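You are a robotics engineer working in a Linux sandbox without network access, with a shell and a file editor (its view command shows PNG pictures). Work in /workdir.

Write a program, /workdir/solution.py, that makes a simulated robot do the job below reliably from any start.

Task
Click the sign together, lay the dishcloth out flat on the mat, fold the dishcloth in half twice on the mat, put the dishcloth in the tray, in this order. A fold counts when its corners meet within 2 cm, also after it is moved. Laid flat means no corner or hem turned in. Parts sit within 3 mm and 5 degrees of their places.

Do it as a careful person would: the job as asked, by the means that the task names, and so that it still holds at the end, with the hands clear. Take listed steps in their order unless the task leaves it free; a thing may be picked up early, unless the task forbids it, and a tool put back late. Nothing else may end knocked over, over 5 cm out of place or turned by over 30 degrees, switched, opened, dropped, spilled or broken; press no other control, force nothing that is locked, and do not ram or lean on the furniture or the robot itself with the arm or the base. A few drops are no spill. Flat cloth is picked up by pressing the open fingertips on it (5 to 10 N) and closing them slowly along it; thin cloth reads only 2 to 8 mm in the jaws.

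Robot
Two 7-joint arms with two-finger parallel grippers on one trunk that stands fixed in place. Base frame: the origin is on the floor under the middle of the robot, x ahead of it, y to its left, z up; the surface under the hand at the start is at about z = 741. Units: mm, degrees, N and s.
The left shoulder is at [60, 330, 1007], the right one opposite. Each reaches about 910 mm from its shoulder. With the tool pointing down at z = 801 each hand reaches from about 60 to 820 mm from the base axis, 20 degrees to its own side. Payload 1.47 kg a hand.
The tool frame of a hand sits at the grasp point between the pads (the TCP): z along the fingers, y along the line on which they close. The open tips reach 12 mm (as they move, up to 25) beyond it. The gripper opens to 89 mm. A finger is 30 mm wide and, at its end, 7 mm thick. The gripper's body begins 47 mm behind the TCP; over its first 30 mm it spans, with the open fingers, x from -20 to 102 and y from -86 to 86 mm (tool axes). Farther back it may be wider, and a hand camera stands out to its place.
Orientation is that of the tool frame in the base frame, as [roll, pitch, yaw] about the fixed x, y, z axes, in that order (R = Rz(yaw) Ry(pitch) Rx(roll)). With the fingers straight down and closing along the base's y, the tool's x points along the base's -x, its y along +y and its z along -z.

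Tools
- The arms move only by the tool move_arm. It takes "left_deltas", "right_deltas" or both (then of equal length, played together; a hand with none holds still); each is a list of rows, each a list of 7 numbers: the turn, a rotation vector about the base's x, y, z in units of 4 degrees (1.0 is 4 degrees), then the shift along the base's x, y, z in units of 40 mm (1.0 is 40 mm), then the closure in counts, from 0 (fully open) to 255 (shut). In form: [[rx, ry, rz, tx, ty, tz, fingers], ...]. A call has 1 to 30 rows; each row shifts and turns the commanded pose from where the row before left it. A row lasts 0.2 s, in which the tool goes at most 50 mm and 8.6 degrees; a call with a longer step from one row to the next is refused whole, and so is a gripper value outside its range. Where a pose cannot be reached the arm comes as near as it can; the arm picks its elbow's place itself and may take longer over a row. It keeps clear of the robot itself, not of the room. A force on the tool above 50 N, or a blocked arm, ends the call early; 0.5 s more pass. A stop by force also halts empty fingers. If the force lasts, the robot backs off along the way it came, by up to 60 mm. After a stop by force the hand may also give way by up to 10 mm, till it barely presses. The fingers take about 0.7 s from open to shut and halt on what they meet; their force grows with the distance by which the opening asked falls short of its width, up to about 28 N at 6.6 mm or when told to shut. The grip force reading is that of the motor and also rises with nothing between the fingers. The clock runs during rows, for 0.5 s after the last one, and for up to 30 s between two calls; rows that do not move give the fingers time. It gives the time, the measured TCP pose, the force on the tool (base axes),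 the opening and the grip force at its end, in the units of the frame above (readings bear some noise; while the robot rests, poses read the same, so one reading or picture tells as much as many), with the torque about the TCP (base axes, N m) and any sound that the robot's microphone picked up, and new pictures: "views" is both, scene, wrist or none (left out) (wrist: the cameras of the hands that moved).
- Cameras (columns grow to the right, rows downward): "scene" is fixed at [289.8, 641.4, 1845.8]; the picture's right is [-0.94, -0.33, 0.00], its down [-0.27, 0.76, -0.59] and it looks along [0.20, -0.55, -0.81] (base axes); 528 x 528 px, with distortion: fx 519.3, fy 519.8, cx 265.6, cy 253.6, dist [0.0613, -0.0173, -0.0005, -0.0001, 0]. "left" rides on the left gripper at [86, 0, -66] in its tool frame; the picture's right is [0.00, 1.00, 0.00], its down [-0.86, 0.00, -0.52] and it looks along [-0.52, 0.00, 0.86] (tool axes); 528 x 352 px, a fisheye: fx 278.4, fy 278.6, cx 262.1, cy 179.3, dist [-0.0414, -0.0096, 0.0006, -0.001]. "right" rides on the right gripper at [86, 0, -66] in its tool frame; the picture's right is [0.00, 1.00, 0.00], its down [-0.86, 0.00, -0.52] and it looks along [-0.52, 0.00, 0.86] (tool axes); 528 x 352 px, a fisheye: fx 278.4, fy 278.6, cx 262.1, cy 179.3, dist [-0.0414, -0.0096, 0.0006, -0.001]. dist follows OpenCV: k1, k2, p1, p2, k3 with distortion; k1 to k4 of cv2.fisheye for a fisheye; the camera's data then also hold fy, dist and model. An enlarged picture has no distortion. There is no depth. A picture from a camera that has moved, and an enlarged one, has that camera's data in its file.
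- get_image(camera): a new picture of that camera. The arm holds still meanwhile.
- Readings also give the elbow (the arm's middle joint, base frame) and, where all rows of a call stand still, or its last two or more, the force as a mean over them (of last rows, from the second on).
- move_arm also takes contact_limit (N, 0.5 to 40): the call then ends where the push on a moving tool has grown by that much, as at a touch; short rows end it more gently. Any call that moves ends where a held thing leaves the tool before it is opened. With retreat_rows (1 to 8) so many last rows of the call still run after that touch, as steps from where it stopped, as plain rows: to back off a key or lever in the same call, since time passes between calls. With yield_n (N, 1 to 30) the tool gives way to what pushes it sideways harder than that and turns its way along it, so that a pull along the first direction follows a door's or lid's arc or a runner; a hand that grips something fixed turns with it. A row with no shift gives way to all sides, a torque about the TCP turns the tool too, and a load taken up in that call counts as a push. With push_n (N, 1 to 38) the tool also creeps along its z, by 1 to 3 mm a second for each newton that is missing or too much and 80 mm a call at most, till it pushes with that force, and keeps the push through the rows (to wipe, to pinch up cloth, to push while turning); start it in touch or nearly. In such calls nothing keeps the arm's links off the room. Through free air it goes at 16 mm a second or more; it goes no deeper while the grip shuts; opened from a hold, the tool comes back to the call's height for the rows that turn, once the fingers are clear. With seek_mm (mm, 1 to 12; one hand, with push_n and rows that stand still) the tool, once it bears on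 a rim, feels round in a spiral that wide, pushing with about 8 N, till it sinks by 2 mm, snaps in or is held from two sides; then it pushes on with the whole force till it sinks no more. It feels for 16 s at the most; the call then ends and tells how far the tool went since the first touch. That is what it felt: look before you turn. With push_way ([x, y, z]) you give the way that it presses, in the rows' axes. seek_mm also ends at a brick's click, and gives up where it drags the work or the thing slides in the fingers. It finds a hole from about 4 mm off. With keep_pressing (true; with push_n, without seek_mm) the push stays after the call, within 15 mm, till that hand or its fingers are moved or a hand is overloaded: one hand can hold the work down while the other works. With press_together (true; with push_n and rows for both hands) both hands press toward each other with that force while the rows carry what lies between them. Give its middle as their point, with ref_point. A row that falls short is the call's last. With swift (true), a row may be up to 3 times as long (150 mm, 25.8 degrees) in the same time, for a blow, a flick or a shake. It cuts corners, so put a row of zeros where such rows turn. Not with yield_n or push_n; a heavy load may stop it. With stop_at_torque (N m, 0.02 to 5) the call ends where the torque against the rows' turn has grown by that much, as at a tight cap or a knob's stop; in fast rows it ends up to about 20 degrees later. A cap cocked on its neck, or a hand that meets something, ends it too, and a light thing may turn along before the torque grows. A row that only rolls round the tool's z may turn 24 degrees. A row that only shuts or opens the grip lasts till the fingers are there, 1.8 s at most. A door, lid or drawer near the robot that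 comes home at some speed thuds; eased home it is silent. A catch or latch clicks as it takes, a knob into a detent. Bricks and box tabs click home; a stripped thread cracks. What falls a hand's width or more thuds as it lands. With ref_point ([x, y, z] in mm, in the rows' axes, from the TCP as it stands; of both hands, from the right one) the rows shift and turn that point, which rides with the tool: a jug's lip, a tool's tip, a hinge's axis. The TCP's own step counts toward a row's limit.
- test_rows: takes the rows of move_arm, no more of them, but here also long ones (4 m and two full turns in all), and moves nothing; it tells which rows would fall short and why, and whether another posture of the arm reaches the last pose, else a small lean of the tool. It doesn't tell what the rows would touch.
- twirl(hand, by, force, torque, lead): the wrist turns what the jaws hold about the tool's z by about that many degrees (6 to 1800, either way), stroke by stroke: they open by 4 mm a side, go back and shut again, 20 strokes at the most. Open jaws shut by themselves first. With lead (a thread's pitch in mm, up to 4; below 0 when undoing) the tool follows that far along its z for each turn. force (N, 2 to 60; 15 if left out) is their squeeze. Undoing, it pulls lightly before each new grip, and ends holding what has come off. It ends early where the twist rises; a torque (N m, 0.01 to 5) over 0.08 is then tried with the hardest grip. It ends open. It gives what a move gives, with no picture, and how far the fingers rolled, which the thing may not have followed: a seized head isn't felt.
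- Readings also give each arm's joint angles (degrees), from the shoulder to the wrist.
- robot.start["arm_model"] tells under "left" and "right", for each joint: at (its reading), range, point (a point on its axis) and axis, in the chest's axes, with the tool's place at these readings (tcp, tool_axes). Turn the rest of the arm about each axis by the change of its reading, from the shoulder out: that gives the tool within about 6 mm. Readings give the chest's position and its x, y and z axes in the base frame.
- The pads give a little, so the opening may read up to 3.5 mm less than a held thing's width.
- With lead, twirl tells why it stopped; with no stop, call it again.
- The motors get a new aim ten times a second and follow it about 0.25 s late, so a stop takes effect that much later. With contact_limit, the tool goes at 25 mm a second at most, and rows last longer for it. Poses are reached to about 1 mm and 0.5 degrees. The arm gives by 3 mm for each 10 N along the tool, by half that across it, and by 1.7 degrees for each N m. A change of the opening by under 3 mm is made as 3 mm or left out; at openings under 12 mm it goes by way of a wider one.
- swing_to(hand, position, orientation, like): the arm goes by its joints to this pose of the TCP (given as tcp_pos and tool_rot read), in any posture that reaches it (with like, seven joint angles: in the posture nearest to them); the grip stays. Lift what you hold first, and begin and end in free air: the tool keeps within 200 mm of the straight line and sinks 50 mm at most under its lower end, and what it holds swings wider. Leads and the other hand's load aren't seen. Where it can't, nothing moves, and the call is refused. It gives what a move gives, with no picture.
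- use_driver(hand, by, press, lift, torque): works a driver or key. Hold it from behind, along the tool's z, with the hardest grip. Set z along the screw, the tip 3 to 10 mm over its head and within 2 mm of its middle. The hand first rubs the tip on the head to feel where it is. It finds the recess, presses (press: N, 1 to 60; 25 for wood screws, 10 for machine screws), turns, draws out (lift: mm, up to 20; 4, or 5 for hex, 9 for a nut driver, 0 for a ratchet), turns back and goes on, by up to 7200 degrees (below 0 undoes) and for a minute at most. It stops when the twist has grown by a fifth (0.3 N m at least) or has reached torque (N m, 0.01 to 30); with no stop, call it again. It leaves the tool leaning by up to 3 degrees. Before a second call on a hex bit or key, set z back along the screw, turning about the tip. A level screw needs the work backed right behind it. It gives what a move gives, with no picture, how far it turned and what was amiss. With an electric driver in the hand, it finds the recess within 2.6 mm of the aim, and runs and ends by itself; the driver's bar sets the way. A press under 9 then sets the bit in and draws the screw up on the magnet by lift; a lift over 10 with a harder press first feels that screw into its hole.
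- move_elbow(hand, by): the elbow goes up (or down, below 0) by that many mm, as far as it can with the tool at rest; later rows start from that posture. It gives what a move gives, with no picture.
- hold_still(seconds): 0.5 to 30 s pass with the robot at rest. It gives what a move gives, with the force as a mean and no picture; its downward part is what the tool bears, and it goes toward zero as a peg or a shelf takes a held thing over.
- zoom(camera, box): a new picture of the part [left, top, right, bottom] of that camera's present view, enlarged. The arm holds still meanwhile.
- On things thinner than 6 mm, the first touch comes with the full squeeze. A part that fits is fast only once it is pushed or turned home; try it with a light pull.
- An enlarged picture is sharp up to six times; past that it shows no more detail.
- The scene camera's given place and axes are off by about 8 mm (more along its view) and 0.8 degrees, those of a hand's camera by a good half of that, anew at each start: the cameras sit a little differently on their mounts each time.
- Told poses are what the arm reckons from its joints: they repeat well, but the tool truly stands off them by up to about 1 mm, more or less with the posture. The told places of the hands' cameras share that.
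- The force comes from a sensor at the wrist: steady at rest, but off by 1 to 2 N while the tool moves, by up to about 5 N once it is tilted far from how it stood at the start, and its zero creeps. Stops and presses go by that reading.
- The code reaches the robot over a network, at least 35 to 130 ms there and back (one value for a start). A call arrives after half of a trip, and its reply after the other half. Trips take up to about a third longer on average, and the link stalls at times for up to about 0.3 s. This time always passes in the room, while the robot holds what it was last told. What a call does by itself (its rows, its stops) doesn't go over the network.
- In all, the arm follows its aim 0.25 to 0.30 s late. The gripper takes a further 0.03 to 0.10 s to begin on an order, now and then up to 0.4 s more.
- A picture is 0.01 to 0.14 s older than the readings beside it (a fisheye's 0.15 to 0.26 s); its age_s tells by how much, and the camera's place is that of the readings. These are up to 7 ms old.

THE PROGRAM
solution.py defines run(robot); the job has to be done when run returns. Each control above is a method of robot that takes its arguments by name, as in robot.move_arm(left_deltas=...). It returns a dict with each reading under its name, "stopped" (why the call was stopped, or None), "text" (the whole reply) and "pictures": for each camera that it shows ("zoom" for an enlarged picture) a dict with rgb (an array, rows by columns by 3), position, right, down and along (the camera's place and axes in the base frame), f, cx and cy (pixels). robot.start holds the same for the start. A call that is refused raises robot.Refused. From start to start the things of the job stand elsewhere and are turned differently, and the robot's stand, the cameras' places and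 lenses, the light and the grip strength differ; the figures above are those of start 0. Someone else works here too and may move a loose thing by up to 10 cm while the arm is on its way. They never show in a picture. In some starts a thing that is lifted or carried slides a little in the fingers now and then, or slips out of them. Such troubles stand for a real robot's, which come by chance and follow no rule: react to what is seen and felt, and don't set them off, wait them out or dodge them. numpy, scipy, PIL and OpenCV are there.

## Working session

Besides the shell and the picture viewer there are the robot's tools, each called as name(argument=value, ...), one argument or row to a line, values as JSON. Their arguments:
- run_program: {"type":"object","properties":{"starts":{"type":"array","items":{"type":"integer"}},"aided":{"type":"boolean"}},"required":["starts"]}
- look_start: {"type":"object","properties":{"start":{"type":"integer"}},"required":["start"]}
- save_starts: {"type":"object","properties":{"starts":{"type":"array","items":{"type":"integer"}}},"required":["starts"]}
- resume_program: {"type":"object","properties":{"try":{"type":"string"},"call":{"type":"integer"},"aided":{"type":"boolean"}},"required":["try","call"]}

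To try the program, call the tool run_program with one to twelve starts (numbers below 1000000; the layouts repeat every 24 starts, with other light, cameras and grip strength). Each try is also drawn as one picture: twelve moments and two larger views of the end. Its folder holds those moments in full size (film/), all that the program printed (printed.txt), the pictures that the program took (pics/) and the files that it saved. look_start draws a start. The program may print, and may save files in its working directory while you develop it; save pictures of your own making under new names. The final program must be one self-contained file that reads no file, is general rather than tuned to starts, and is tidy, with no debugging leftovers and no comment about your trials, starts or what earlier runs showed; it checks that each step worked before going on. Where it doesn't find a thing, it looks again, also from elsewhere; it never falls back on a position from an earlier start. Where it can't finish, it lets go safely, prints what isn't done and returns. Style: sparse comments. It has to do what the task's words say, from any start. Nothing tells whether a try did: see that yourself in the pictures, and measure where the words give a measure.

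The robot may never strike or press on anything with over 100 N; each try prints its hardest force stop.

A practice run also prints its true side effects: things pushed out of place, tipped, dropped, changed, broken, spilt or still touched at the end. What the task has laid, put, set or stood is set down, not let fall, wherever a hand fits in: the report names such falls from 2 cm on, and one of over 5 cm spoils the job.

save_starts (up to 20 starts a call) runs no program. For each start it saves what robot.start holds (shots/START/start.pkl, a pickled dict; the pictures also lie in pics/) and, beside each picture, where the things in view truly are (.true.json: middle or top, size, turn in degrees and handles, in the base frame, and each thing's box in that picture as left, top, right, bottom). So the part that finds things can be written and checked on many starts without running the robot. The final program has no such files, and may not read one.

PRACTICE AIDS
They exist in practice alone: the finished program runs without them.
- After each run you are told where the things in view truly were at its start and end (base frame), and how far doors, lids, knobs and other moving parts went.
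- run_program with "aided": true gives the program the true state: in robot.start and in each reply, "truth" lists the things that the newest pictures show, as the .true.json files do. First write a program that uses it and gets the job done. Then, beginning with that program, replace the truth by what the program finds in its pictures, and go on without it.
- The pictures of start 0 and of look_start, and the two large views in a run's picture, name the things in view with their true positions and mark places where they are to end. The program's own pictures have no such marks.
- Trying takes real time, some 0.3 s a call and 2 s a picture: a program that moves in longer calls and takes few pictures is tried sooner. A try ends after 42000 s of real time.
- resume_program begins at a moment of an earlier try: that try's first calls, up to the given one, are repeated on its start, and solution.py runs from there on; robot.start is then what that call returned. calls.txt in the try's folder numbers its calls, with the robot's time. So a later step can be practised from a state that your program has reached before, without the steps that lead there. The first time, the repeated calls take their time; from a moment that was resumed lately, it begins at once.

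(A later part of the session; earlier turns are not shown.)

```bash
cd /workdir && ls && wc -l src/*.py && cat mk.sh && cat dev/e42.py && cat src/a_core.py
```

```text
dev
lastz.sh
lastz2.sh
mk.sh
ms.sh
pics
runs
shots
solution.py
src
start0
tmp
  395 src/a_core.py
   81 src/b_view.py
  124 src/c_fit.py
  224 src/d_parts.py
   73 src/dbg.py
  290 src/e_chart.py
   71 src/f_plan.py
  292 src/g_sign.py
 1550 total
#!/bin/bash
cd /workdir; cat src/[a-z]_*.py src/dbg.py dev/$1.py > solution.py
def uncover(rig): dbg('UNCOVER')
def run(robot):
    global QUIET; QUIET=True
    rig=Rig(robot); survey(rig)
    try: build_sign(rig)
    except (Failed,Hopeless) as why: print('FAILED',why)
    global CAP; CAP+=20
    for h in rig.hands: h.park()
"""Click the price sign together, then lay out, fold twice and put away the dishcloth."""
import collections
import functools
import itertools

import cv2
import numpy as np
from scipy.optimize import least_squares
from scipy.spatial.transform import Rotation

X, Y, Z = np.eye(3)
TABLE = 740.0
MAT = 741.0


class Failed(Exception):
    """A step did not work."""


class Hopeless(Exception):
    """Trying again will not help."""


# ---------------------------------------------------------------- geometry

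def unit(v):
    v = np.asarray(v, float)
    return v / np.linalg.norm(v, axis=-1, keepdims=True)


def norm(v):
    return np.linalg.norm(v, axis=-1)


def sin(deg):
    return np.sin(np.radians(deg))


def cos(deg):
    return np.cos(np.radians(deg))


def wrap(deg, period=360):
    return (deg + period / 2) % period - period / 2


def heading(deg):
    return np.array([cos(deg), sin(deg), 0.0])


def bearing(v):
    return np.degrees(np.arctan2(v[1], v[0]))


def at(p, z):
    return np.array([p[0], p[1], z], float)


def turn(axis, deg):
    return Rotation.from_rotvec(unit(axis) * np.radians(deg)).as_matrix()


def turn_between(R0, R1):
    return Rotation.from_matrix(R1 @ R0.T).as_rotvec(degrees=True)


def tool(azimuth, tilt=0.0, roll=0.0):
    """Fingers down, camera side toward the azimuth; a positive tilt points them to that side."""
    return turn(Z, azimuth) @ turn(Y, -tilt) @ turn(X, roll) @ np.diag([1.0, -1.0, -1.0])


def tip(width):
    """How far the fingertips reach beyond the TCP at this opening."""
    return 12 + 13 * np.sqrt(max(0.0, 1 - (width / 89) ** 2))


def ramp(n):
    return np.arange(1, n + 1) / n


def polyline(points, step):
    points = np.array(points, float)
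    s = np.r_[0, np.cumsum(norm(np.diff(points, axis=0)))]
    marks = ramp(int(np.ceil(s[-1] / step))) * s[-1]
    return np.stack([np.interp(marks, s, column) for column in points.T], 1)


class Box:
    def __init__(self, centre, R, size):
        self.centre, self.R, self.half = np.array(centre, float), R, np.array(size, float) / 2

    def lattice(self):
        return block(*np.outer(self.half, np.linspace(-1, 1, 7))) @ self.R.T + self.centre

    def distance(self, points):
        d = np.abs((points - self.centre) @ self.R) - self.half
        return norm(np.maximum(d, 0)) + np.minimum(d.max(-1), 0)

    def hides(self, origin, points, margin):
        start, ways = (origin - self.centre) @ self.R, (points - origin) @ self.R + 1e-9
        a, b = (-self.half - margin - start) / ways, (self.half + margin - start) / ways
        enter, leave = np.minimum(a, b).max(-1), np.maximum(a, b).min(-1)
        return (enter < leave) & (enter < 1) & (enter > 0)


def boxed(pieces, p, R):
    return [Box(p + R @ (piece.min(0) + piece.max(0)) / 2, R, np.ptp(piece, axis=0)) for piece in pieces]


def balls_in(low, high, radius):
    """Spheres (x, y, z, r) that line the inside of a box."""
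    low, high = np.array(low) + radius, np.array(high) - radius
    axes = [np.linspace(a, b, 1 + int(np.ceil(abs(b - a) / (1.6 * radius) - 1e-6))) for a, b in zip(low, high)]
    return np.array([(*p, radius) for p in itertools.product(*axes)])


@functools.lru_cache(None)
def hand_shape(width):
    w, t = width / 2, tip(width)
    linkage = [(x, w + y, t - z, 10) for x in (-4, 4) for y, z in ((10, 46), (22, 55), (34, 64), (42 - w / 5, 68 + w / 4))]
    finger = np.vstack([balls_in((-15, w, t - 14), (15, w + 7, t), 3.5),
                        balls_in((-15, w, t - 44), (15, w + 14, t - 13), 7), linkage])
    body = np.vstack([balls_in((-24, -51, -75), (24, 51, -46), 12),
                      balls_in((-36, -52, -175), (36, 52, -70), 26),
                      balls_in((-54, -18, -122), (-30, 18, -80), 12),
                      balls_in((76, -20, -102), (110, 20, -60), 14),
                      [(45, 0, -115, 12), (65, 0, -103, 12), (0, 0, -200, 44), (0, 0, -245, 48)]])
    return np.vstack([finger, finger * [1, -1, 1, 1], body])


# ---------------------------------------------------------------- kinematics

class Chain:
    """Batched kinematics of one arm, from the model that the robot tells."""

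    def __init__(self, start, side):
        model = start["arm_model"][side]
        origin, axes = np.array(start["chest position"]), np.array(start["chest axes"])
        self.zero, self.limits = np.array(model["at"]), np.array(model["range"])
        self.points = np.array(model["point"]) @ axes + origin
        self.axes = unit(np.array(model["axis"]) @ axes)
        self.tcp = np.array(model["tcp"]) @ axes + origin
        self.frame = Rotation.from_matrix((np.array(model["tool_axes"]) @ axes).T).as_matrix()
        self.skew = np.array([np.cross(np.eye(3), a) for a in self.axes])
        self.shoulder = self.points[0]

    def forward(self, q):
        d = np.radians(q - self.zero)[..., None, None]
        turns = np.eye(3) + np.sin(d) * self.skew + (1 - np.cos(d)) * (self.skew @ self.skew)
        R, t = np.tile(np.eye(3), (len(q), 1, 1)), np.zeros((len(q), 3))
        points, axes = np.empty((2, len(q), 7, 3))
        for i in range(7):
            points[:, i], axes[:, i] = R @ self.points[i] + t, R @ self.axes[i]
            R = R @ turns[:, i]
            t = points[:, i] - R @ self.points[i]
        return R @ self.tcp + t, R @ self.frame, points, axes

    def linearise(self, q, p, R):
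        p0, R0, points, axes = self.forward(q)
        error = np.c_[p - p0, 200 * Rotation.from_matrix(R @ R0.swapaxes(1, 2)).as_rotvec()]
        return error, np.concatenate([np.cross(axes, p0[:, None] - points), 200 * axes], 2)

    def solve(self, p, R, q, relax=30):
        """Joint angles and a strain figure (above 10: out of reach) for each pose, starting from q."""
        weight = np.array([0, 0, 60, 0, 20, 0, 3.0])
        for i in range(relax + 12):
            error, Jt = self.linearise(q, p, R)
            error *= np.minimum(1, 120 / (norm(error) + 1e-9))[:, None]
            pull = weight * (i < relax)
            step = np.linalg.solve(Jt @ Jt.swapaxes(1, 2) + np.diag(pull + 40),
                                   Jt @ error[..., None] - (pull * np.radians(q))[..., None])[..., 0]
            q = np.clip(q + np.clip(np.degrees(step), -20, 20), self.limits[:, 0] + 3, self.limits[:, 1] - 3)
        error, Jt = self.linearise(q, p, R)
        margin = np.minimum(q - self.limits[:, 0], self.limits[:, 1] - q)
        agility = np.linalg.svd(Jt, compute_uv=False)[:, -1]
        strain = ((q[:, 2] / 50) ** 2 + (q[:, 4] / 70) ** 2 + (q[:, 6] / 170) ** 2
                  + (np.maximum(0, 25 - margin) ** 2).sum(1) / 80
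                  + (np.maximum(0, 50 - q[:, 3]) / 9) ** 2 + (np.maximum(0, 50 - agility) / 18) ** 2)
        return q, strain + np.where(norm(error) > 1, 100 + norm(error), 0)

    def postures(self, p, R):
        """The most relaxed posture, elbow up, for each pose."""
        p, R = np.reshape(p, (-1, 3)), np.reshape(R, (-1, 3, 3))
        out = p - 240 * R[:, :, 2] - self.shoulder
        base = np.degrees(np.arctan2(out[:, 1], out[:, 0])) * self.axes[0, 2].round()
        seeds = np.array([(0, 10, 0, 105, q5, q6, q7) for q5, q6 in ((0, 60), (0, -40), (50, 40), (-50, 40))
                          for q7 in (-110, 0, 110)], float)
        q = np.tile(seeds, (len(p), 1))
        q[:, 0] = np.repeat(base, len(seeds))
        q, strain = self.solve(np.repeat(p, len(seeds), 0), np.repeat(R, len(seeds), 0), q)
        best = strain.reshape(len(p), -1).argmin(1) + np.arange(len(p)) * len(seeds)
        return q[best], strain[best]

    def links(self, q):
        """Spheres along the upper arm and the cranked forearm."""
        points, axes = self.forward(q)[2:]
        shoulder, elbow, wrist = points[:, 1], points[:, 3], points[:, 4]
        crank = wrist - axes[:, 4] * ((wrist - elbow) * axes[:, 4]).sum(1, keepdims=True) * 0.7
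        balls = [np.c_[a + (b - a) * t, np.full(len(q), radius)] for a, b, radius, count
                 in ((shoulder, elbow, 66.0, 4), (elbow, crank, 58.0, 2), (crank, wrist, 52.0, 4)) for t in ramp(count)]
        return np.stack(balls, 1)


# ---------------------------------------------------------------- motion

class Rig:
    """The robot with its latest readings and what is known to stand around it."""

    def __init__(self, robot):
        self.robot, self.reading, self.settled = robot, robot.start, False
        self.fixtures, self.parts = {"unseen": [Box((950, 0, TABLE + 130), np.eye(3), (460, 1400, 260))]}, []
        self.mat, self.low, self.high, self.doubted, self.dropped = None, None, None, [], False
        self.left, self.right = self.hands = Hand(self, "left"), Hand(self, "right")

    def call(self, control, **arguments):
        try:
            reply = getattr(self.robot, control)(**arguments)
        except self.robot.Refused as why:
            raise Failed(f"{control} was refused: {why}") from None
        if "left_tcp_pos" in reply:
            self.reading, self.settled = reply, control == "hold_still"
        return reply

    def all(self, kind):
        return [part for part in self.parts if type(part) is kind]

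    def settle(self):
        """Pictures lag behind the readings, so they only count once the arms have come to rest."""
        if not self.settled:
            self.call("hold_still", seconds=0.8)

    def play(self, tracks, **options):
        """Runs (position, orientation, opening) rows for each hand; None keeps a value. Returns why it stopped."""
        for first in range(0, len(next(iter(tracks.values()))), 30):
            before = {hand: (hand.aim_p, hand.aim_R) for hand in tracks}
            rows = {hand.side + "_deltas": [hand.row(*pose) for pose in track[first:first + 30]]
                    for hand, track in tracks.items()}
            try:
                stopped = self.call("move_arm", views="none", **rows, **options)["stopped"]
            except Failed:
                for hand, aim in before.items():
                    hand.aim_p, hand.aim_R = aim
                raise
            for hand in tracks:
                if stopped or "push_n" in options:
                    hand.aim_p = hand.p
                if stopped and norm(turn_between(hand.R, hand.aim_R)) > 1.5:
                    hand.aim_R = hand.R
            if stopped:
                return stopped
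        return None

    def clearance(self, balls, ignore=(), floor=True):
        """Least gap between each set of spheres and the room."""
        gap = balls[..., 2] - TABLE if floor else np.full(balls.shape[:-1], 999.0)
        loose = [part.boxes() for part in self.parts if part not in ignore and not part.holder]
        for box in itertools.chain(*self.fixtures.values(), *loose):
            gap = np.minimum(gap, box.distance(balls[..., :3]))
        return (gap - balls[..., 3]).min(-1)


class Hand:
    def __init__(self, rig, side):
        self.rig, self.side = rig, side
        self.sign = 1 if side == "left" else -1
        self.chain = Chain(rig.robot.start, side)
        self.aim_p, self.aim_R = self.p, self.R
        self.opening = 0.0 if self.read("finger_force") > 10 else float(self.width)
        self.held, self.squeezed = None, 0.0
        self.eye = Eye(self)

    def read(self, name):
        return np.array(self.rig.reading[f"{self.side}_{name}"], float)

    p = property(lambda self: self.read("tcp_pos"))
    R = property(lambda self: Rotation.from_euler("xyz", self.read("tool_rot"), degrees=True).as_matrix())
    q = property(lambda self: self.read("joint angles"))
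    width = property(lambda self: self.read("gripper_width"))
    force = property(lambda self: self.read("ft_force"))
    torque = property(lambda self: self.read("wrist_torque"))
    other = property(lambda self: self.rig.right if self.sign > 0 else self.rig.left)

    def outward(self, p):
        return bearing(p - self.chain.shoulder)

    def row(self, p, R, opening):
        p = self.aim_p if p is None else np.array(p, float)
        R = self.aim_R if R is None else R
        self.opening = self.opening if opening is None else float(opening)
        row = [*turn_between(self.aim_R, R) / 4, *(p - self.aim_p) / 40, np.clip(255 * (1 - self.opening / 89), 0, 255)]
        self.aim_p, self.aim_R = p, R
        return [float(v) for v in row]

    def play(self, track, **options):
        return self.rig.play({self: track}, **options)

    def line(self, p=None, R=None, opening=None, step=25.0, rows=None):
        p = self.aim_p if p is None else np.array(p, float)
        spin = np.zeros(3) if R is None else turn_between(self.aim_R, R)
        rows = rows or int(max(1, np.ceil(norm(p - self.aim_p) / step), np.ceil(norm(spin) / 6)))
        return [(self.aim_p + (p - self.aim_p) * t,
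                 Rotation.from_rotvec(spin * t, degrees=True).as_matrix() @ self.aim_R, opening) for t in ramp(rows)]

    def move(self, p=None, R=None, opening=None, step=25.0, rest=0):
        """A straight move through free air, which has to arrive."""
        p, R = self.aim_p if p is None else p, self.aim_R if R is None else R
        for _ in range(2):
            stopped = self.play(self.line(p, R, opening, step) + [(None, None, None)] * rest)
            if stopped:
                break
            if norm(self.p - p) < 3 and norm(turn_between(self.R, R)) < 2:
                return
            self.aim_p, self.aim_R = self.p, self.R
        raise Failed(f"the {self.side} hand did not arrive: {stopped or 'out of reach'}")

    def grip(self, opening):
        if opening != self.opening:
            self.play([(None, None, opening)] + [(None, None, None)] * (2 if opening == 0 else 0))

    def shape(self, p, R, opening):
        balls = np.vstack([hand_shape(round(float(opening))), *([self.held.balls()] if self.held else [])])
        centres = np.einsum("nij,kj->nki", np.reshape(R, (-1, 3, 3)), balls[:, :3]) + np.reshape(p, (-1, 1, 3))
        return np.concatenate([centres, np.broadcast_to(balls[:, 3:], (*centres.shape[:2], 1))], 2)

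    def body(self, q, opening):
        p, R = self.chain.forward(q)[:2]
        return np.concatenate([self.shape(p, R, opening), self.chain.links(q)], 1)

    def room(self, q, opening, ignore=(), alone=False):
        """Least gap to the room and, unless that is going to make way, to the other arm in each posture."""
        mine = self.body(q, opening)
        if alone:
            return self.rig.clearance(mine, ignore)
        theirs = self.other.body(self.other.q[None], self.other.width)[0]
        large, theirs = mine[:, mine[0, :, 3] > 10], theirs[theirs[:, 3] > 10]
        apart = norm(large[:, :, None, :3] - theirs[:, :3]) - large[:, :, None, 3] - theirs[:, 3]
        return np.minimum(self.rig.clearance(mine, ignore), apart.min((1, 2)) - 30)

    def route(self, goal):
        """Postures from here to the goal that keep clear, raising the arm where needed."""
        start, best = self.q, None
        ends = self.room(np.array([start, goal]), self.width).min()
        for lift, fold in ((0, 0), (12, 0), (20, 15), (32, 20), (45, 35)):
            up = np.array([0, -lift, 0, fold, 0, 0, 0.0])
            via = [start, goal] if lift == 0 else [start, *np.clip([start + up, goal + up], *(self.chain.limits + [6, -6]).T), goal]
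            gap = self.room(polyline(via, 4), self.width).min()
            if best is None or gap > best[0]:
                best = gap, via
            if gap > min(30, ends - 2):
                break
        if best[0] < min(6, ends - 2):
            raise Failed(f"no clear way for the {self.side} arm")
        return best[1]

    def swing(self, q):
        """Goes to a posture along the joints' straight line, in parts that the robot takes as given."""
        start = self.q
        p = self.chain.forward(start + (q - start) * np.linspace(0, 1, 13)[:, None])[0]
        bulge = norm(p - np.linspace(p[0], p[-1], 13)).max()
        if bulge > 120 or p[:, 2].min() < min(p[0, 2], p[-1, 2]) - 30:
            self.swing((start + q) / 2)
            return self.swing(q)
        p, R = (v[0] for v in self.chain.forward(q[None])[:2])
        try:
            stopped = self.rig.call("swing_to", hand=self.side, position=p.tolist(), like=q.tolist(),
                                    orientation=Rotation.from_matrix(R).as_euler("xyz", degrees=True).tolist())["stopped"]
        except Failed:
            if np.abs(q - start).max() < 25:
                raise
            self.swing((start + q) / 2)
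            return self.swing(q)
        self.aim_p, self.aim_R = (self.p, self.R) if stopped else (p, R)
        if stopped:
            raise Failed(f"the {self.side} arm was stopped: {stopped}")

    def go(self, p, R, q=None):
        if q is None:
            (q,), (strain,) = self.chain.postures(p, R)
            if strain > 100:
                raise Failed(f"the {self.side} arm cannot reach {np.round(p)}")
        if np.abs(q - self.q).max() < 12 and self.room(polyline([self.q, q + 1e-3], 3), self.width).min() > 10:
            return self.move(p, R)
        for posture in self.route(q)[1:]:
            self.swing(posture)

    def home_in(self, p, R):
        """Corrects for the play in the joints."""
        self.move(p, R, step=10, rest=2)
        if norm(self.p - p) > 0.4:
            self.move(self.aim_p + p - self.p, rest=2)

    def park(self):
        p = np.array([330, self.sign * 600, 1010.0])
        if norm(self.p - p) > 20:
            self.go(p, tool(self.outward(p)))
```

```bash
cd /workdir && cat src/b_view.py src/c_fit.py
```

```text
# ---------------------------------------------------------------- cameras

class View:
    """A hand camera's picture; the mount is a turn and a shift that correct the told camera, in tool axes."""

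    def __init__(self, picture, p, R, width, mount=np.zeros(6)):
        self.picture, self.p, self.R, self.width = picture, p, R, float(width)
        self.rgb = picture["rgb"].astype(np.float32)
        self.size = np.array(self.rgb.shape[1::-1])
        self.focal = np.array([picture["f"], picture.get("fy", picture["f"])])
        self.middle = np.array([picture["cx"], picture["cy"]])
        self.fisheye = picture["dist"] if picture.get("model") == "fisheye" else None
        self.mounted(mount)

    def mounted(self, mount):
        self.mount = mount
        twist = Rotation.from_rotvec(self.R @ mount[3:], degrees=True).as_matrix()
        self.origin = self.picture["position"] + self.R @ mount[:3]
        self.axes = np.array([self.picture[k] for k in ("right", "down", "along")]) @ twist.T
        return self

    def project(self, points):
        q = (points - self.origin) @ self.axes.T
        if self.fisheye is None:
            return q[..., :2] / np.maximum(q[..., 2:], 1) * self.focal + self.middle
        r = norm(q[..., :2])[..., None] + 1e-9
        angle = np.minimum(np.arctan2(r, q[..., 2:]), 1.4)
        return q[..., :2] / r * angle * np.polyval([*self.fisheye[::-1], 1], angle ** 2) * self.focal + self.middle

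    def rays(self, pixels):
        q = (np.asarray(pixels, float) - self.middle) / self.focal
        if self.fisheye is None:
            return unit(np.concatenate([q, np.ones_like(q[..., :1])], -1)) @ self.axes
        angle = r = norm(q)[..., None] + 1e-9
        for _ in range(6):
            angle = r / np.polyval([*self.fisheye[::-1], 1], angle ** 2)
        return np.concatenate([q / r * np.sin(angle), np.cos(angle)], -1) @ self.axes

    def onto(self, pixels, z):
        rays = self.rays(pixels)
        return self.origin + rays * (z - self.origin[2]) / np.minimum(rays[..., 2:], -1e-3)


class Eye:
    def __init__(self, hand):
        self.hand, self.mount, self.calibrated = hand, np.zeros(6), False
        start = hand.rig.robot.start
        first = start["pictures"].get(hand.side) or hand.rig.call("get_image", camera=hand.side)["pictures"][hand.side]
        self.lens = View(first, hand.p, hand.R, hand.width)
        self.place = hand.R.T @ (first["position"] - hand.p)
        self.axis = hand.R.T @ first["along"]

    def view(self, picture):
        return View(picture, self.hand.p, self.hand.R, self.hand.width, self.mount)

    def wide(self):
        self.hand.rig.settle()
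        return self.view(self.hand.rig.call("get_image", camera=self.hand.side)["pictures"][self.hand.side])

    def zoom(self, point, size):
        """An enlarged picture about this many millimetres across."""
        hand, lens = self.hand, self.lens.mounted(self.mount)
        hand.rig.settle()
        point = lens.p + lens.R @ hand.R.T @ (point - hand.p)
        half = np.clip(np.arctan(size / 2 / norm(point - lens.origin)) * lens.focal[0], 30, lens.size[1] / 2 - 1)
        middle = np.clip(lens.project(point), half, lens.size - half)
        box = [int(v) for v in (*(middle - half), *(middle + half))]
        return self.view(hand.rig.call("zoom", camera=hand.side, box=box)["pictures"]["zoom"])

    def pose(self, point, R, distance, pitch=0.0):
        """Where the TCP has to be to see the point at this distance, so many degrees above the picture's middle."""
        return point - R @ (turn(Y, pitch) @ self.axis * distance + self.place)

    def vantages(self, point, azimuths, tilts, distances, pitch=12.0, alone=False):
        """Reachable, clear poses (p, R, q, strain) from which the point is seen."""
        hand = self.hand
        poses = [(self.pose(point, tool(azimuth, tilt), distance, pitch), tool(azimuth, tilt))
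                 for azimuth in azimuths for tilt in tilts for distance in distances]
        q, strain = hand.chain.postures(*map(np.array, zip(*poses)))
        clear = hand.room(q, 89, alone=alone) > 12
        return [(*pose, q[i], strain[i]) for i, pose in enumerate(poses) if clear[i] and strain[i] < 9]
# ---------------------------------------------------------------- outlines

def block(x, y, z):
    return np.array(list(itertools.product(x, y, z)), float)


def barrel(rings, x=0.0):
    """A convex body of revolution about z, from (radius, height) pairs."""
    return np.array([(x + r * cos(a), r * sin(a), z) for r, z in rings for a in range(0, 360, 15)])


def fingers(width):
    w, t = width / 2, tip(width)
    pieces = (block((-15, 15), (w, w + 7), (t - 40, t)), block((-10, 10), (w + 7, w + 14), (t - 40, t - 13)),
              block((-18, 18), (w - 1, w + 21), (t - 52, t - 33)), block((-19, 19), (max(w - 8, 2), w + 34), (t - 66, t - 50)),
              block((-20, 20), (max(w - 22, 0), w + 52), (t - 90, t - 62)))
    return [piece * (1, side, 1) for piece in pieces for side in (1, -1)]


PALM = [block((-52, 38), (-52, 52), (-260, -46)), block((30, 110), (-20, 20), (-125, -60))]


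def placed(pieces, p, R):
    return [piece @ R.T + p for piece in pieces]


def stencil(view, pieces, margin=0.0):
    """The pixels that convex pieces cover, grown by a margin in pixels."""
    mask = np.zeros(view.rgb.shape[:2], np.uint8)
    for piece in pieces:
        ahead = piece[(piece - view.origin) @ view.axes[2] > 5]
        if len(ahead):
            hull = cv2.convexHull(np.clip(view.project(ahead) * 8, -30000, 30000).round().astype(np.int32))
            cv2.fillConvexPoly(mask, hull, 1, shift=3)
    return cv2.distanceTransform(1 - mask, cv2.DIST_L2, 3) <= margin


def own_hand(view, margin):
    return stencil(view, placed(fingers(view.width), view.p, view.R), margin)


def sample(image, pixels):
    pixels = np.asarray(pixels, np.float32)
    flat = pixels.reshape(len(pixels), -1, 2)
    values = cv2.remap(image.astype(np.float32), flat, None, cv2.INTER_LINEAR, borderMode=cv2.BORDER_REPLICATE)
    return values.reshape(pixels.shape[:-1] + image.shape[2:])


def outline(view, pieces, screens, spacing):
    """Points on the outline of convex pieces that no screening box hides, and the outward normals in the picture."""
    flat = [view.project(piece).astype(np.float32) for piece in pieces]
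    orders = [cv2.convexHull(corners, returnPoints=False)[:, 0] for corners in flat]
    points, normals = [], []
    for i, (piece, order) in enumerate(zip(pieces, orders)):
        for a, b in zip(order, np.roll(order, -1)):
            n = int(norm(piece[b] - piece[a]) / spacing + 0.6)
            along = flat[i][b] - flat[i][a]
            if n == 0 or norm(along) < 1.5:
                continue
            normal = unit([along[1], -along[0]])
            line = piece[a] + (piece[b] - piece[a]) * (ramp(n) - 0.5 / n)[:, None]
            for point, outside in zip(line, (view.project(line) + 2 * normal).tolist()):
                if all(j == i or cv2.pointPolygonTest(flat[j][orders[j]], outside, False) < 0 for j in range(len(pieces))):
                    points.append(point)
                    normals.append(normal)
    points, normals = np.reshape(points, (-1, 3)), np.reshape(normals, (-1, 2))
    pixels = view.project(points)
    shown = ((pixels > 3) & (pixels < view.size - 4)).all(1)
    for box in screens:
        shown &= ~box.hides(view.origin, points, 1.5)
    return points[shown], normals[shown]


def edges(likeness, pixels, normals, reach):
    """Offset and height of the steepest fall in likeness along each normal; with several kinds of likeness any counts."""
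    t = np.arange(-int(reach) - 4, int(reach) + 5)
    across = normals[:, None, None, ::-1] * (1, -1) * np.array([-2, 0, 2])[:, None]
    profile = sample(likeness, pixels[:, None, None] + normals[:, None, None] * t[:, None, None] + across).mean(2)
    fall = (profile[:, :-6] + 2 * profile[:, 1:-5] + 2 * profile[:, 2:-4]
            - 2 * profile[:, 4:-2] - 2 * profile[:, 5:-1] - profile[:, 6:]) / 5
    fall, t = fall if likeness.ndim == 2 else norm(np.maximum(fall, 0)), t[3:-3]
    best = 1 + (fall * (1 - 0.3 * (t / t[-1]) ** 2))[:, 1:-1].argmax(1)
    a, b, c = (fall[np.arange(len(best)), best + k] for k in (-1, 0, 1))
    return t[best] + np.clip((a - c) / (2 * np.minimum(a - 2 * b + c, -1e-6)), -1, 1), b


def fit(sights, p, R, freedom, reaches=(6, 4, 2, 1, 0.7), slack=0.0, contrast=0.12, spacing=1.5):
    """Moves a model till its outline lies on the edges in the pictures.

    A sight is (view, likeness, screens, pieces); freedom is how far the model may be expected to shift and turn
    along its own axes, slack how far true edges may lie off it. Returns the pose and the share of the outline that an edge confirms.
    """
    freedom, state, support = np.array(freedom, float), np.zeros(6), 0.0

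    def pose(v):
        return p + R @ (v[:3] * freedom[:3]), R @ Rotation.from_rotvec(v[3:] * freedom[3:], degrees=True).as_matrix()

    for reach in reaches:
        p1, R1 = pose(state)
        found, heights = [], []
        for view, likeness, screens, pieces in sights:
            points, normals = outline(view, placed(pieces, p1, R1), screens, spacing)
            if len(points):
                scale = view.focal[0] / norm(points - view.origin)
                offsets, height = edges(likeness, view.project(points), normals, max(2, (reach + slack) * scale.mean()))
                found.append((view, (points - p1) @ R1, view.project(points) + normals * offsets[:, None], normals / scale[:, None]))
                heights.append(height)
        if sum(map(len, heights)) < 12:
            return p1, R1, 0.0
        heights = np.concatenate(heights)
        weights = np.clip(heights / contrast - 0.5, 0, 1)

        def misses(v):
            p2, R2 = pose(v)
            return np.concatenate([((view.project(local @ R2.T + p2) - target) * normal).sum(1) for view, local, target, normal in found])

        for _ in range(4):
            miss = misses(state)
            J = np.stack([(misses(state + 1e-3 * d) - miss) / 1e-3 for d in np.eye(6)], 1)
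            weight = weights / (1 + (miss / (0.3 * reach + 2 * slack)) ** 2) ** 2 / (0.6 * reach) ** 2
            state = state - np.linalg.solve(J.T @ (J * weight[:, None]) + np.eye(6), J.T @ (weight * miss) + state)
        if reach >= 1:
            support = np.mean((np.abs(misses(state)) < reach + slack) & (heights > contrast))
    return *pose(state), support
```

```bash
cd /workdir && cat src/d_parts.py
```

```text
# ---------------------------------------------------------------- the parts of the sign

def tint(weights):
    """A likeness made of weighted sums of the logarithms of red, green and blue."""
    return lambda view: np.log(cv2.GaussianBlur(view.rgb, (0, 0), 0.7) + 4) @ np.float32(weights)


def gleam(view):
    """Steel differs from the ground in hue and is lighter than its own shadow; its highlights are cut off."""
    light = tint((0.4, 0.3, 0.3))(view)
    ground = np.log(cv2.medianBlur(np.uint8(view.rgb @ (0.4, 0.3, 0.3)), 151) + 4.0)
    return np.dstack([HUE(view), GA * np.minimum(light - ground, GB)])


GA, GB = 0.8, 0.1


Grip = collections.namedtuple("Grip", "take hold width firm drawback")
WARM, RED, YELLOW, DARK = map(tint, ((1, 0, -1), (1, -1, 0), (0, 1, -1), (1, 0, -1.7)))
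HUE = tint(np.kron(((1.5, 0.75), (0, -1.5), (-1.5, 0.75)), (1, -1)))
ANY = tint(np.kron(((0.3, 1, 0.5), (0.3, 0, -1), (0.3, -1, 0.5)), (1, -1)))


class Part:
    """Its own x runs along it and its z points up in the finished sign; the origin is in the middle of its underside."""

    solid, handles, spins = [], [], (0, 180)
    travel, resists, takes, slack = 11, 6, 37, 0
    shade, levels, core, lies, raised, facing = "black", (0.4,), 1, [(np.eye(3), 0)], 0, 0

    def __init__(self, p, R):
        self.holder, self.host, self.local, self.confirmed, self.fumbled = None, None, (np.array(p, float), R), False, 0

    @property
    def pose(self):
        carrier = self.holder or self.host
        return self.local if carrier is None else (carrier.p + carrier.R @ self.local[0], carrier.R @ self.local[1])

    def place(self, p, R, holder=None, host=None):
        self.holder, self.host = holder, host
        carrier = holder or host
        self.local = (p, R) if carrier is None else (carrier.R.T @ (p - carrier.p), carrier.R.T @ R)

    p = property(lambda self: self.pose[0])
    R = property(lambda self: self.pose[1])
    height = property(lambda self: max(piece[:, 2].max() for piece in self.solid))
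    centre = property(lambda self: self.p + self.R[:, 2] * self.height / 2)
    crown = height
    name = property(lambda self: type(self).__name__.lower())

    def stands_on(self, other):
        return self is other or (self.host is not None and self.host.stands_on(other))

    def pieces(self):
        return placed(self.solid, *self.pose)

    def boxes(self):
        return boxed(self.solid, *self.pose)

    def balls(self):
        balls = np.vstack([balls_in(piece.min(0) - 1, piece.max(0) + 1, 6) for piece in self.solid])
        return np.c_[balls[:, :3] @ self.local[1].T + self.local[0], balls[:, 3]]

    def look(self):
        """The pieces whose outline shows in a picture, and the likeness that shows it."""
        return self.solid, DARK

    def guesses(self):
        """The poses that a rough sighting leaves open."""
        return [(self.p + self.R @ shift, self.R) for shift in (0 * Y, 5 * Y, -5 * Y)]

    def rests(self, spot):
        """Poses in which it can be put aside."""
        return [(spot, turn(Z, yaw)) for yaw in range(0, 360, 30)]

    def stances(self):
        """The orientations that it may take on as the fingers close, each with its drawback."""
        return [(self.R, 0.0)]

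    def leans(self):
        return range(-60, 61, 10)

    def grips(self):
        p, R = self.pose
        floor = min(piece[:, 2].min() for piece in self.pieces())
        grips = []
        for (middle, size, firm), (stance, drawback), axis in itertools.product(self.handles, self.stances(), range(3)):
            width = size[axis]
            if abs(stance[2, axis]) > 0.3 or width > 80:
                continue
            for y, lean in itertools.product((stance[:, axis], -stance[:, axis]), self.leans()):
                z = turn(y, lean) @ unit(y * y[2] - Z)
                axes = np.stack([np.cross(y, z), y, z], 1)
                tips = p + stance @ middle + 10 * z
                lowest = tips[2] - 15 * abs(axes[2, 0]) - (width / 2 + 12) * abs(y[2])
                tcp = tips + Z * max(0, floor + 1.3 - lowest) - tip(width) * z
                awkward = drawback + (width > 40) + 2 * (not firm) + (lean / 45) ** 2 * (self.name != "post")
                grips.append(Grip((R.T @ (tcp - p), R.T @ axes), (stance.T @ (tcp - p), stance.T @ axes),
                                  width, firm and width < 40, awkward))
        return grips


class Foot(Part):
    solid = [block((-55, 55), (-27.5, 27.5), (0, 14)), *(barrel([(4.4, 14), (4.4, 25)], x) for x in (-32, 32))]
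    face = np.vstack([block((d - 55, 55 - d), (d - 27.5, 27.5 - d), (z,)) for d, z in ((0.25, 11.3), (0.9, 13), (3, 14))])

    def look(self):
        return [self.face], WARM


class Post(Part):
    """Polished: only what faces up shows, for the rest mirrors the table."""

    solid = [barrel([(9, 0), (9, 60)]), barrel([(4.4, 60), (4.4, 68.5), (3, 71)])]
    handles = [((0, 0, 35), (18, 18, 71), True), ((0, 0, 14), (18, 18, 99), False), ((0, 0, 52), (18, 18, 99), False)]
    spins, shade, levels, core, lies = range(0, 360, 20), "steel", (0.8,), (0.85, 0.65, 1), [(turn(Y, 90), 0), (np.eye(3), 0.3)]
    upright = property(lambda self: self.R[2, 2] > 0.8)
    slack = property(lambda self: 0 if self.upright else 0.6)

    def look(self):
        if self.upright:
            return self.solid, ANY
        up = self.R[2]
        side = unit(np.cross(up, Z))
        arc = [s * side * across + up * height for across, height in ((7.4, 3), (6.4, 6.4), (3.4, 8.3)) for s in (1, -1)]
        return [np.array([q * scale + Z * z for q in arc for z in ends]) for scale, ends in ((1, (0, 60)), (0.55, (60, 70.5)))], gleam

    def guesses(self):
        ways = [self.R] if self.upright else [self.R, turn(Z, 180) @ self.R]
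        return [(self.centre - R[:, 2] * back, R) for R in ways for back in ((35.5,) if self.upright else (18, 27, 36, 45))]

    def rests(self, spot):
        return [(spot + Z * 9 - heading(yaw) * 35, turn(Z, yaw) @ turn(Y, 90)) for yaw in range(0, 360, 30)]

    def stances(self):
        if self.upright:
            return [(self.R @ turn(Z, spin), 0.0) for spin in range(0, 90, 15)]
        level = turn(Z, bearing(self.R[:, 2])) @ turn(Y, 90)
        return [(level @ turn(Z, spin), (spin / 9) ** 2) for spin in (-14, -7, 0, 7, 14)]

    def leans(self):
        return (-70, -55, 55, 70) if self.upright else (-35, -20, 0, 20, 35)


class Frame(Part):
    solid = [block((-46.7, 46.7), (-9.8, 9.8), (0, 17)), *(block((38 * s, 47 * s), (-4.4, 4.4), (17, 55.5)) for s in (1, -1))]
    handles = [((0, 0, 8.5), (94, 20, 17), True), *(((x, 0, 42), (9, 99, 28), False) for x in (42.5, -42.5))]
    crown, levels, lies = 17, (0.28, 0.6), [(np.eye(3), 0), (turn(X, 90), 0.15)]


class Card(Part):
    solid, travel, takes = [block((-42, 42), (-0.8, 0.8), (0, 60))], 39, 10
    handles = [((0, 0, 49), (84, 2, 22), True)]
    shade, levels, raised, facing = "yellow", (0.3, 0.6, 0.9), 8, 0.5

    def look(self):
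        return [block((-42, 42), (-0.7, 0.7), (0 if self.holder or self.host else 13, 60))], YELLOW

    def rests(self, spot):
        return []

    def stances(self):
        return [(turn(Z, bearing(self.R[:, 0])) @ turn(X, lean), (lean / 4) ** 2) for lean in (-6, -3, 0, 3, 6)]


class Clip(Part):
    solid, travel, resists = [block((-34.8, 34.8), (-5.9, 5.9), (0, 29.7))], 10, 9.5
    handles = [((0, 0, 18), (70, 12, 24), True)]
    shade, levels, lies = "red", (0.5, 0.9), [(np.eye(3), 0), (turn(X, 90), 0.15)]

    def look(self):
        return self.solid, RED


def screens(rig, part):
    """What may stand between a camera and this part."""
    return ([box for other in rig.parts if other is not part for box in other.boxes()] + rig.fixtures.get("block", [])
            + [box for hand in rig.hands for box in boxed(fingers(hand.width) + PALM, hand.p, hand.R)])


def measure(rig, part, views, shift, twist, reaches=(8, 5, 3, 2, 1, 0.6), axes=np.eye(3)):
    """Fits the part and all on it to the pictures; it may shift and twist by about so much along the given axes."""
    (p, R), pivot, sights = part.pose, part.centre, []
    for member in (other for other in rig.parts if other.stands_on(part)):
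        pieces, likeness = member.look()
        local = [(piece - pivot) @ axes for piece in placed(pieces, *member.pose)]
        sights += [(view, likeness(view), screens(rig, member), local) for view in views]
    p1, R1, support = fit(sights, pivot, axes, np.maximum([*shift, *twist], 0.01), reaches, part.slack)
    if support > 0.35:
        part.place(p1 + R1 @ axes.T @ (p - pivot), R1 @ axes.T @ R, part.holder, part.host)
    return support


def calibrate(hand, foot):
    """Finds how the camera really sits on the hand, from views of the foot's top."""
    eye, p, R = hand.eye, at(foot.p, TABLE), foot.R
    hand.other.park()
    spots = eye.vantages(p, hand.outward(p) + np.arange(-90, 91, 30), (15, 35, 55), (215, 260))
    chosen = sorted(spots, key=lambda spot: spot[3])[:1]
    for _ in range(min(6, len(spots) - 1)):
        chosen.append(max(spots, key=lambda spot: min(norm(turn_between(spot[1], other[1])) for other in chosen) - spot[3]))
    seen = []
    for spot in sorted(chosen, key=lambda spot: spot[2][6]):
        hand.go(*spot[:3])
        view = eye.zoom(p, 165)
        p1, R1, support = fit([(view, WARM(view), screens(hand.rig, foot), [foot.face])], p, R,
                              (8, 8, 8, 2, 2, 3), (16, 12, 8, 5, 3, 2, 1, 0.6, 0.4), spacing=2)
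        if support > 0.6:
            seen.append((view, view.project(foot.face @ R1.T + p1)))
    if len(seen) < 4:
        raise Failed("the foot is not where it was seen")

    def misses(v):
        face = foot.face @ (turn(Z, v[9]) @ R).T + p + v[6:9]
        return np.ravel([(view.mounted(v[:6]).project(face) - corners) * norm(p - view.origin) / view.focal[0]
                         for view, corners in seen])

    v = least_squares(lambda v: np.r_[misses(v) / 0.4, v[:3] / 4, v[3:6] / 0.4, v[8] / 0.5], np.zeros(10), loss="soft_l1").x
    if misses(v).std() > 0.8:
        raise Failed("the views of the foot do not agree")
    eye.mount, eye.calibrated = v[:6], True
    foot.place(at(p + v[6:9], TABLE), turn(Z, v[9]) @ R)
```

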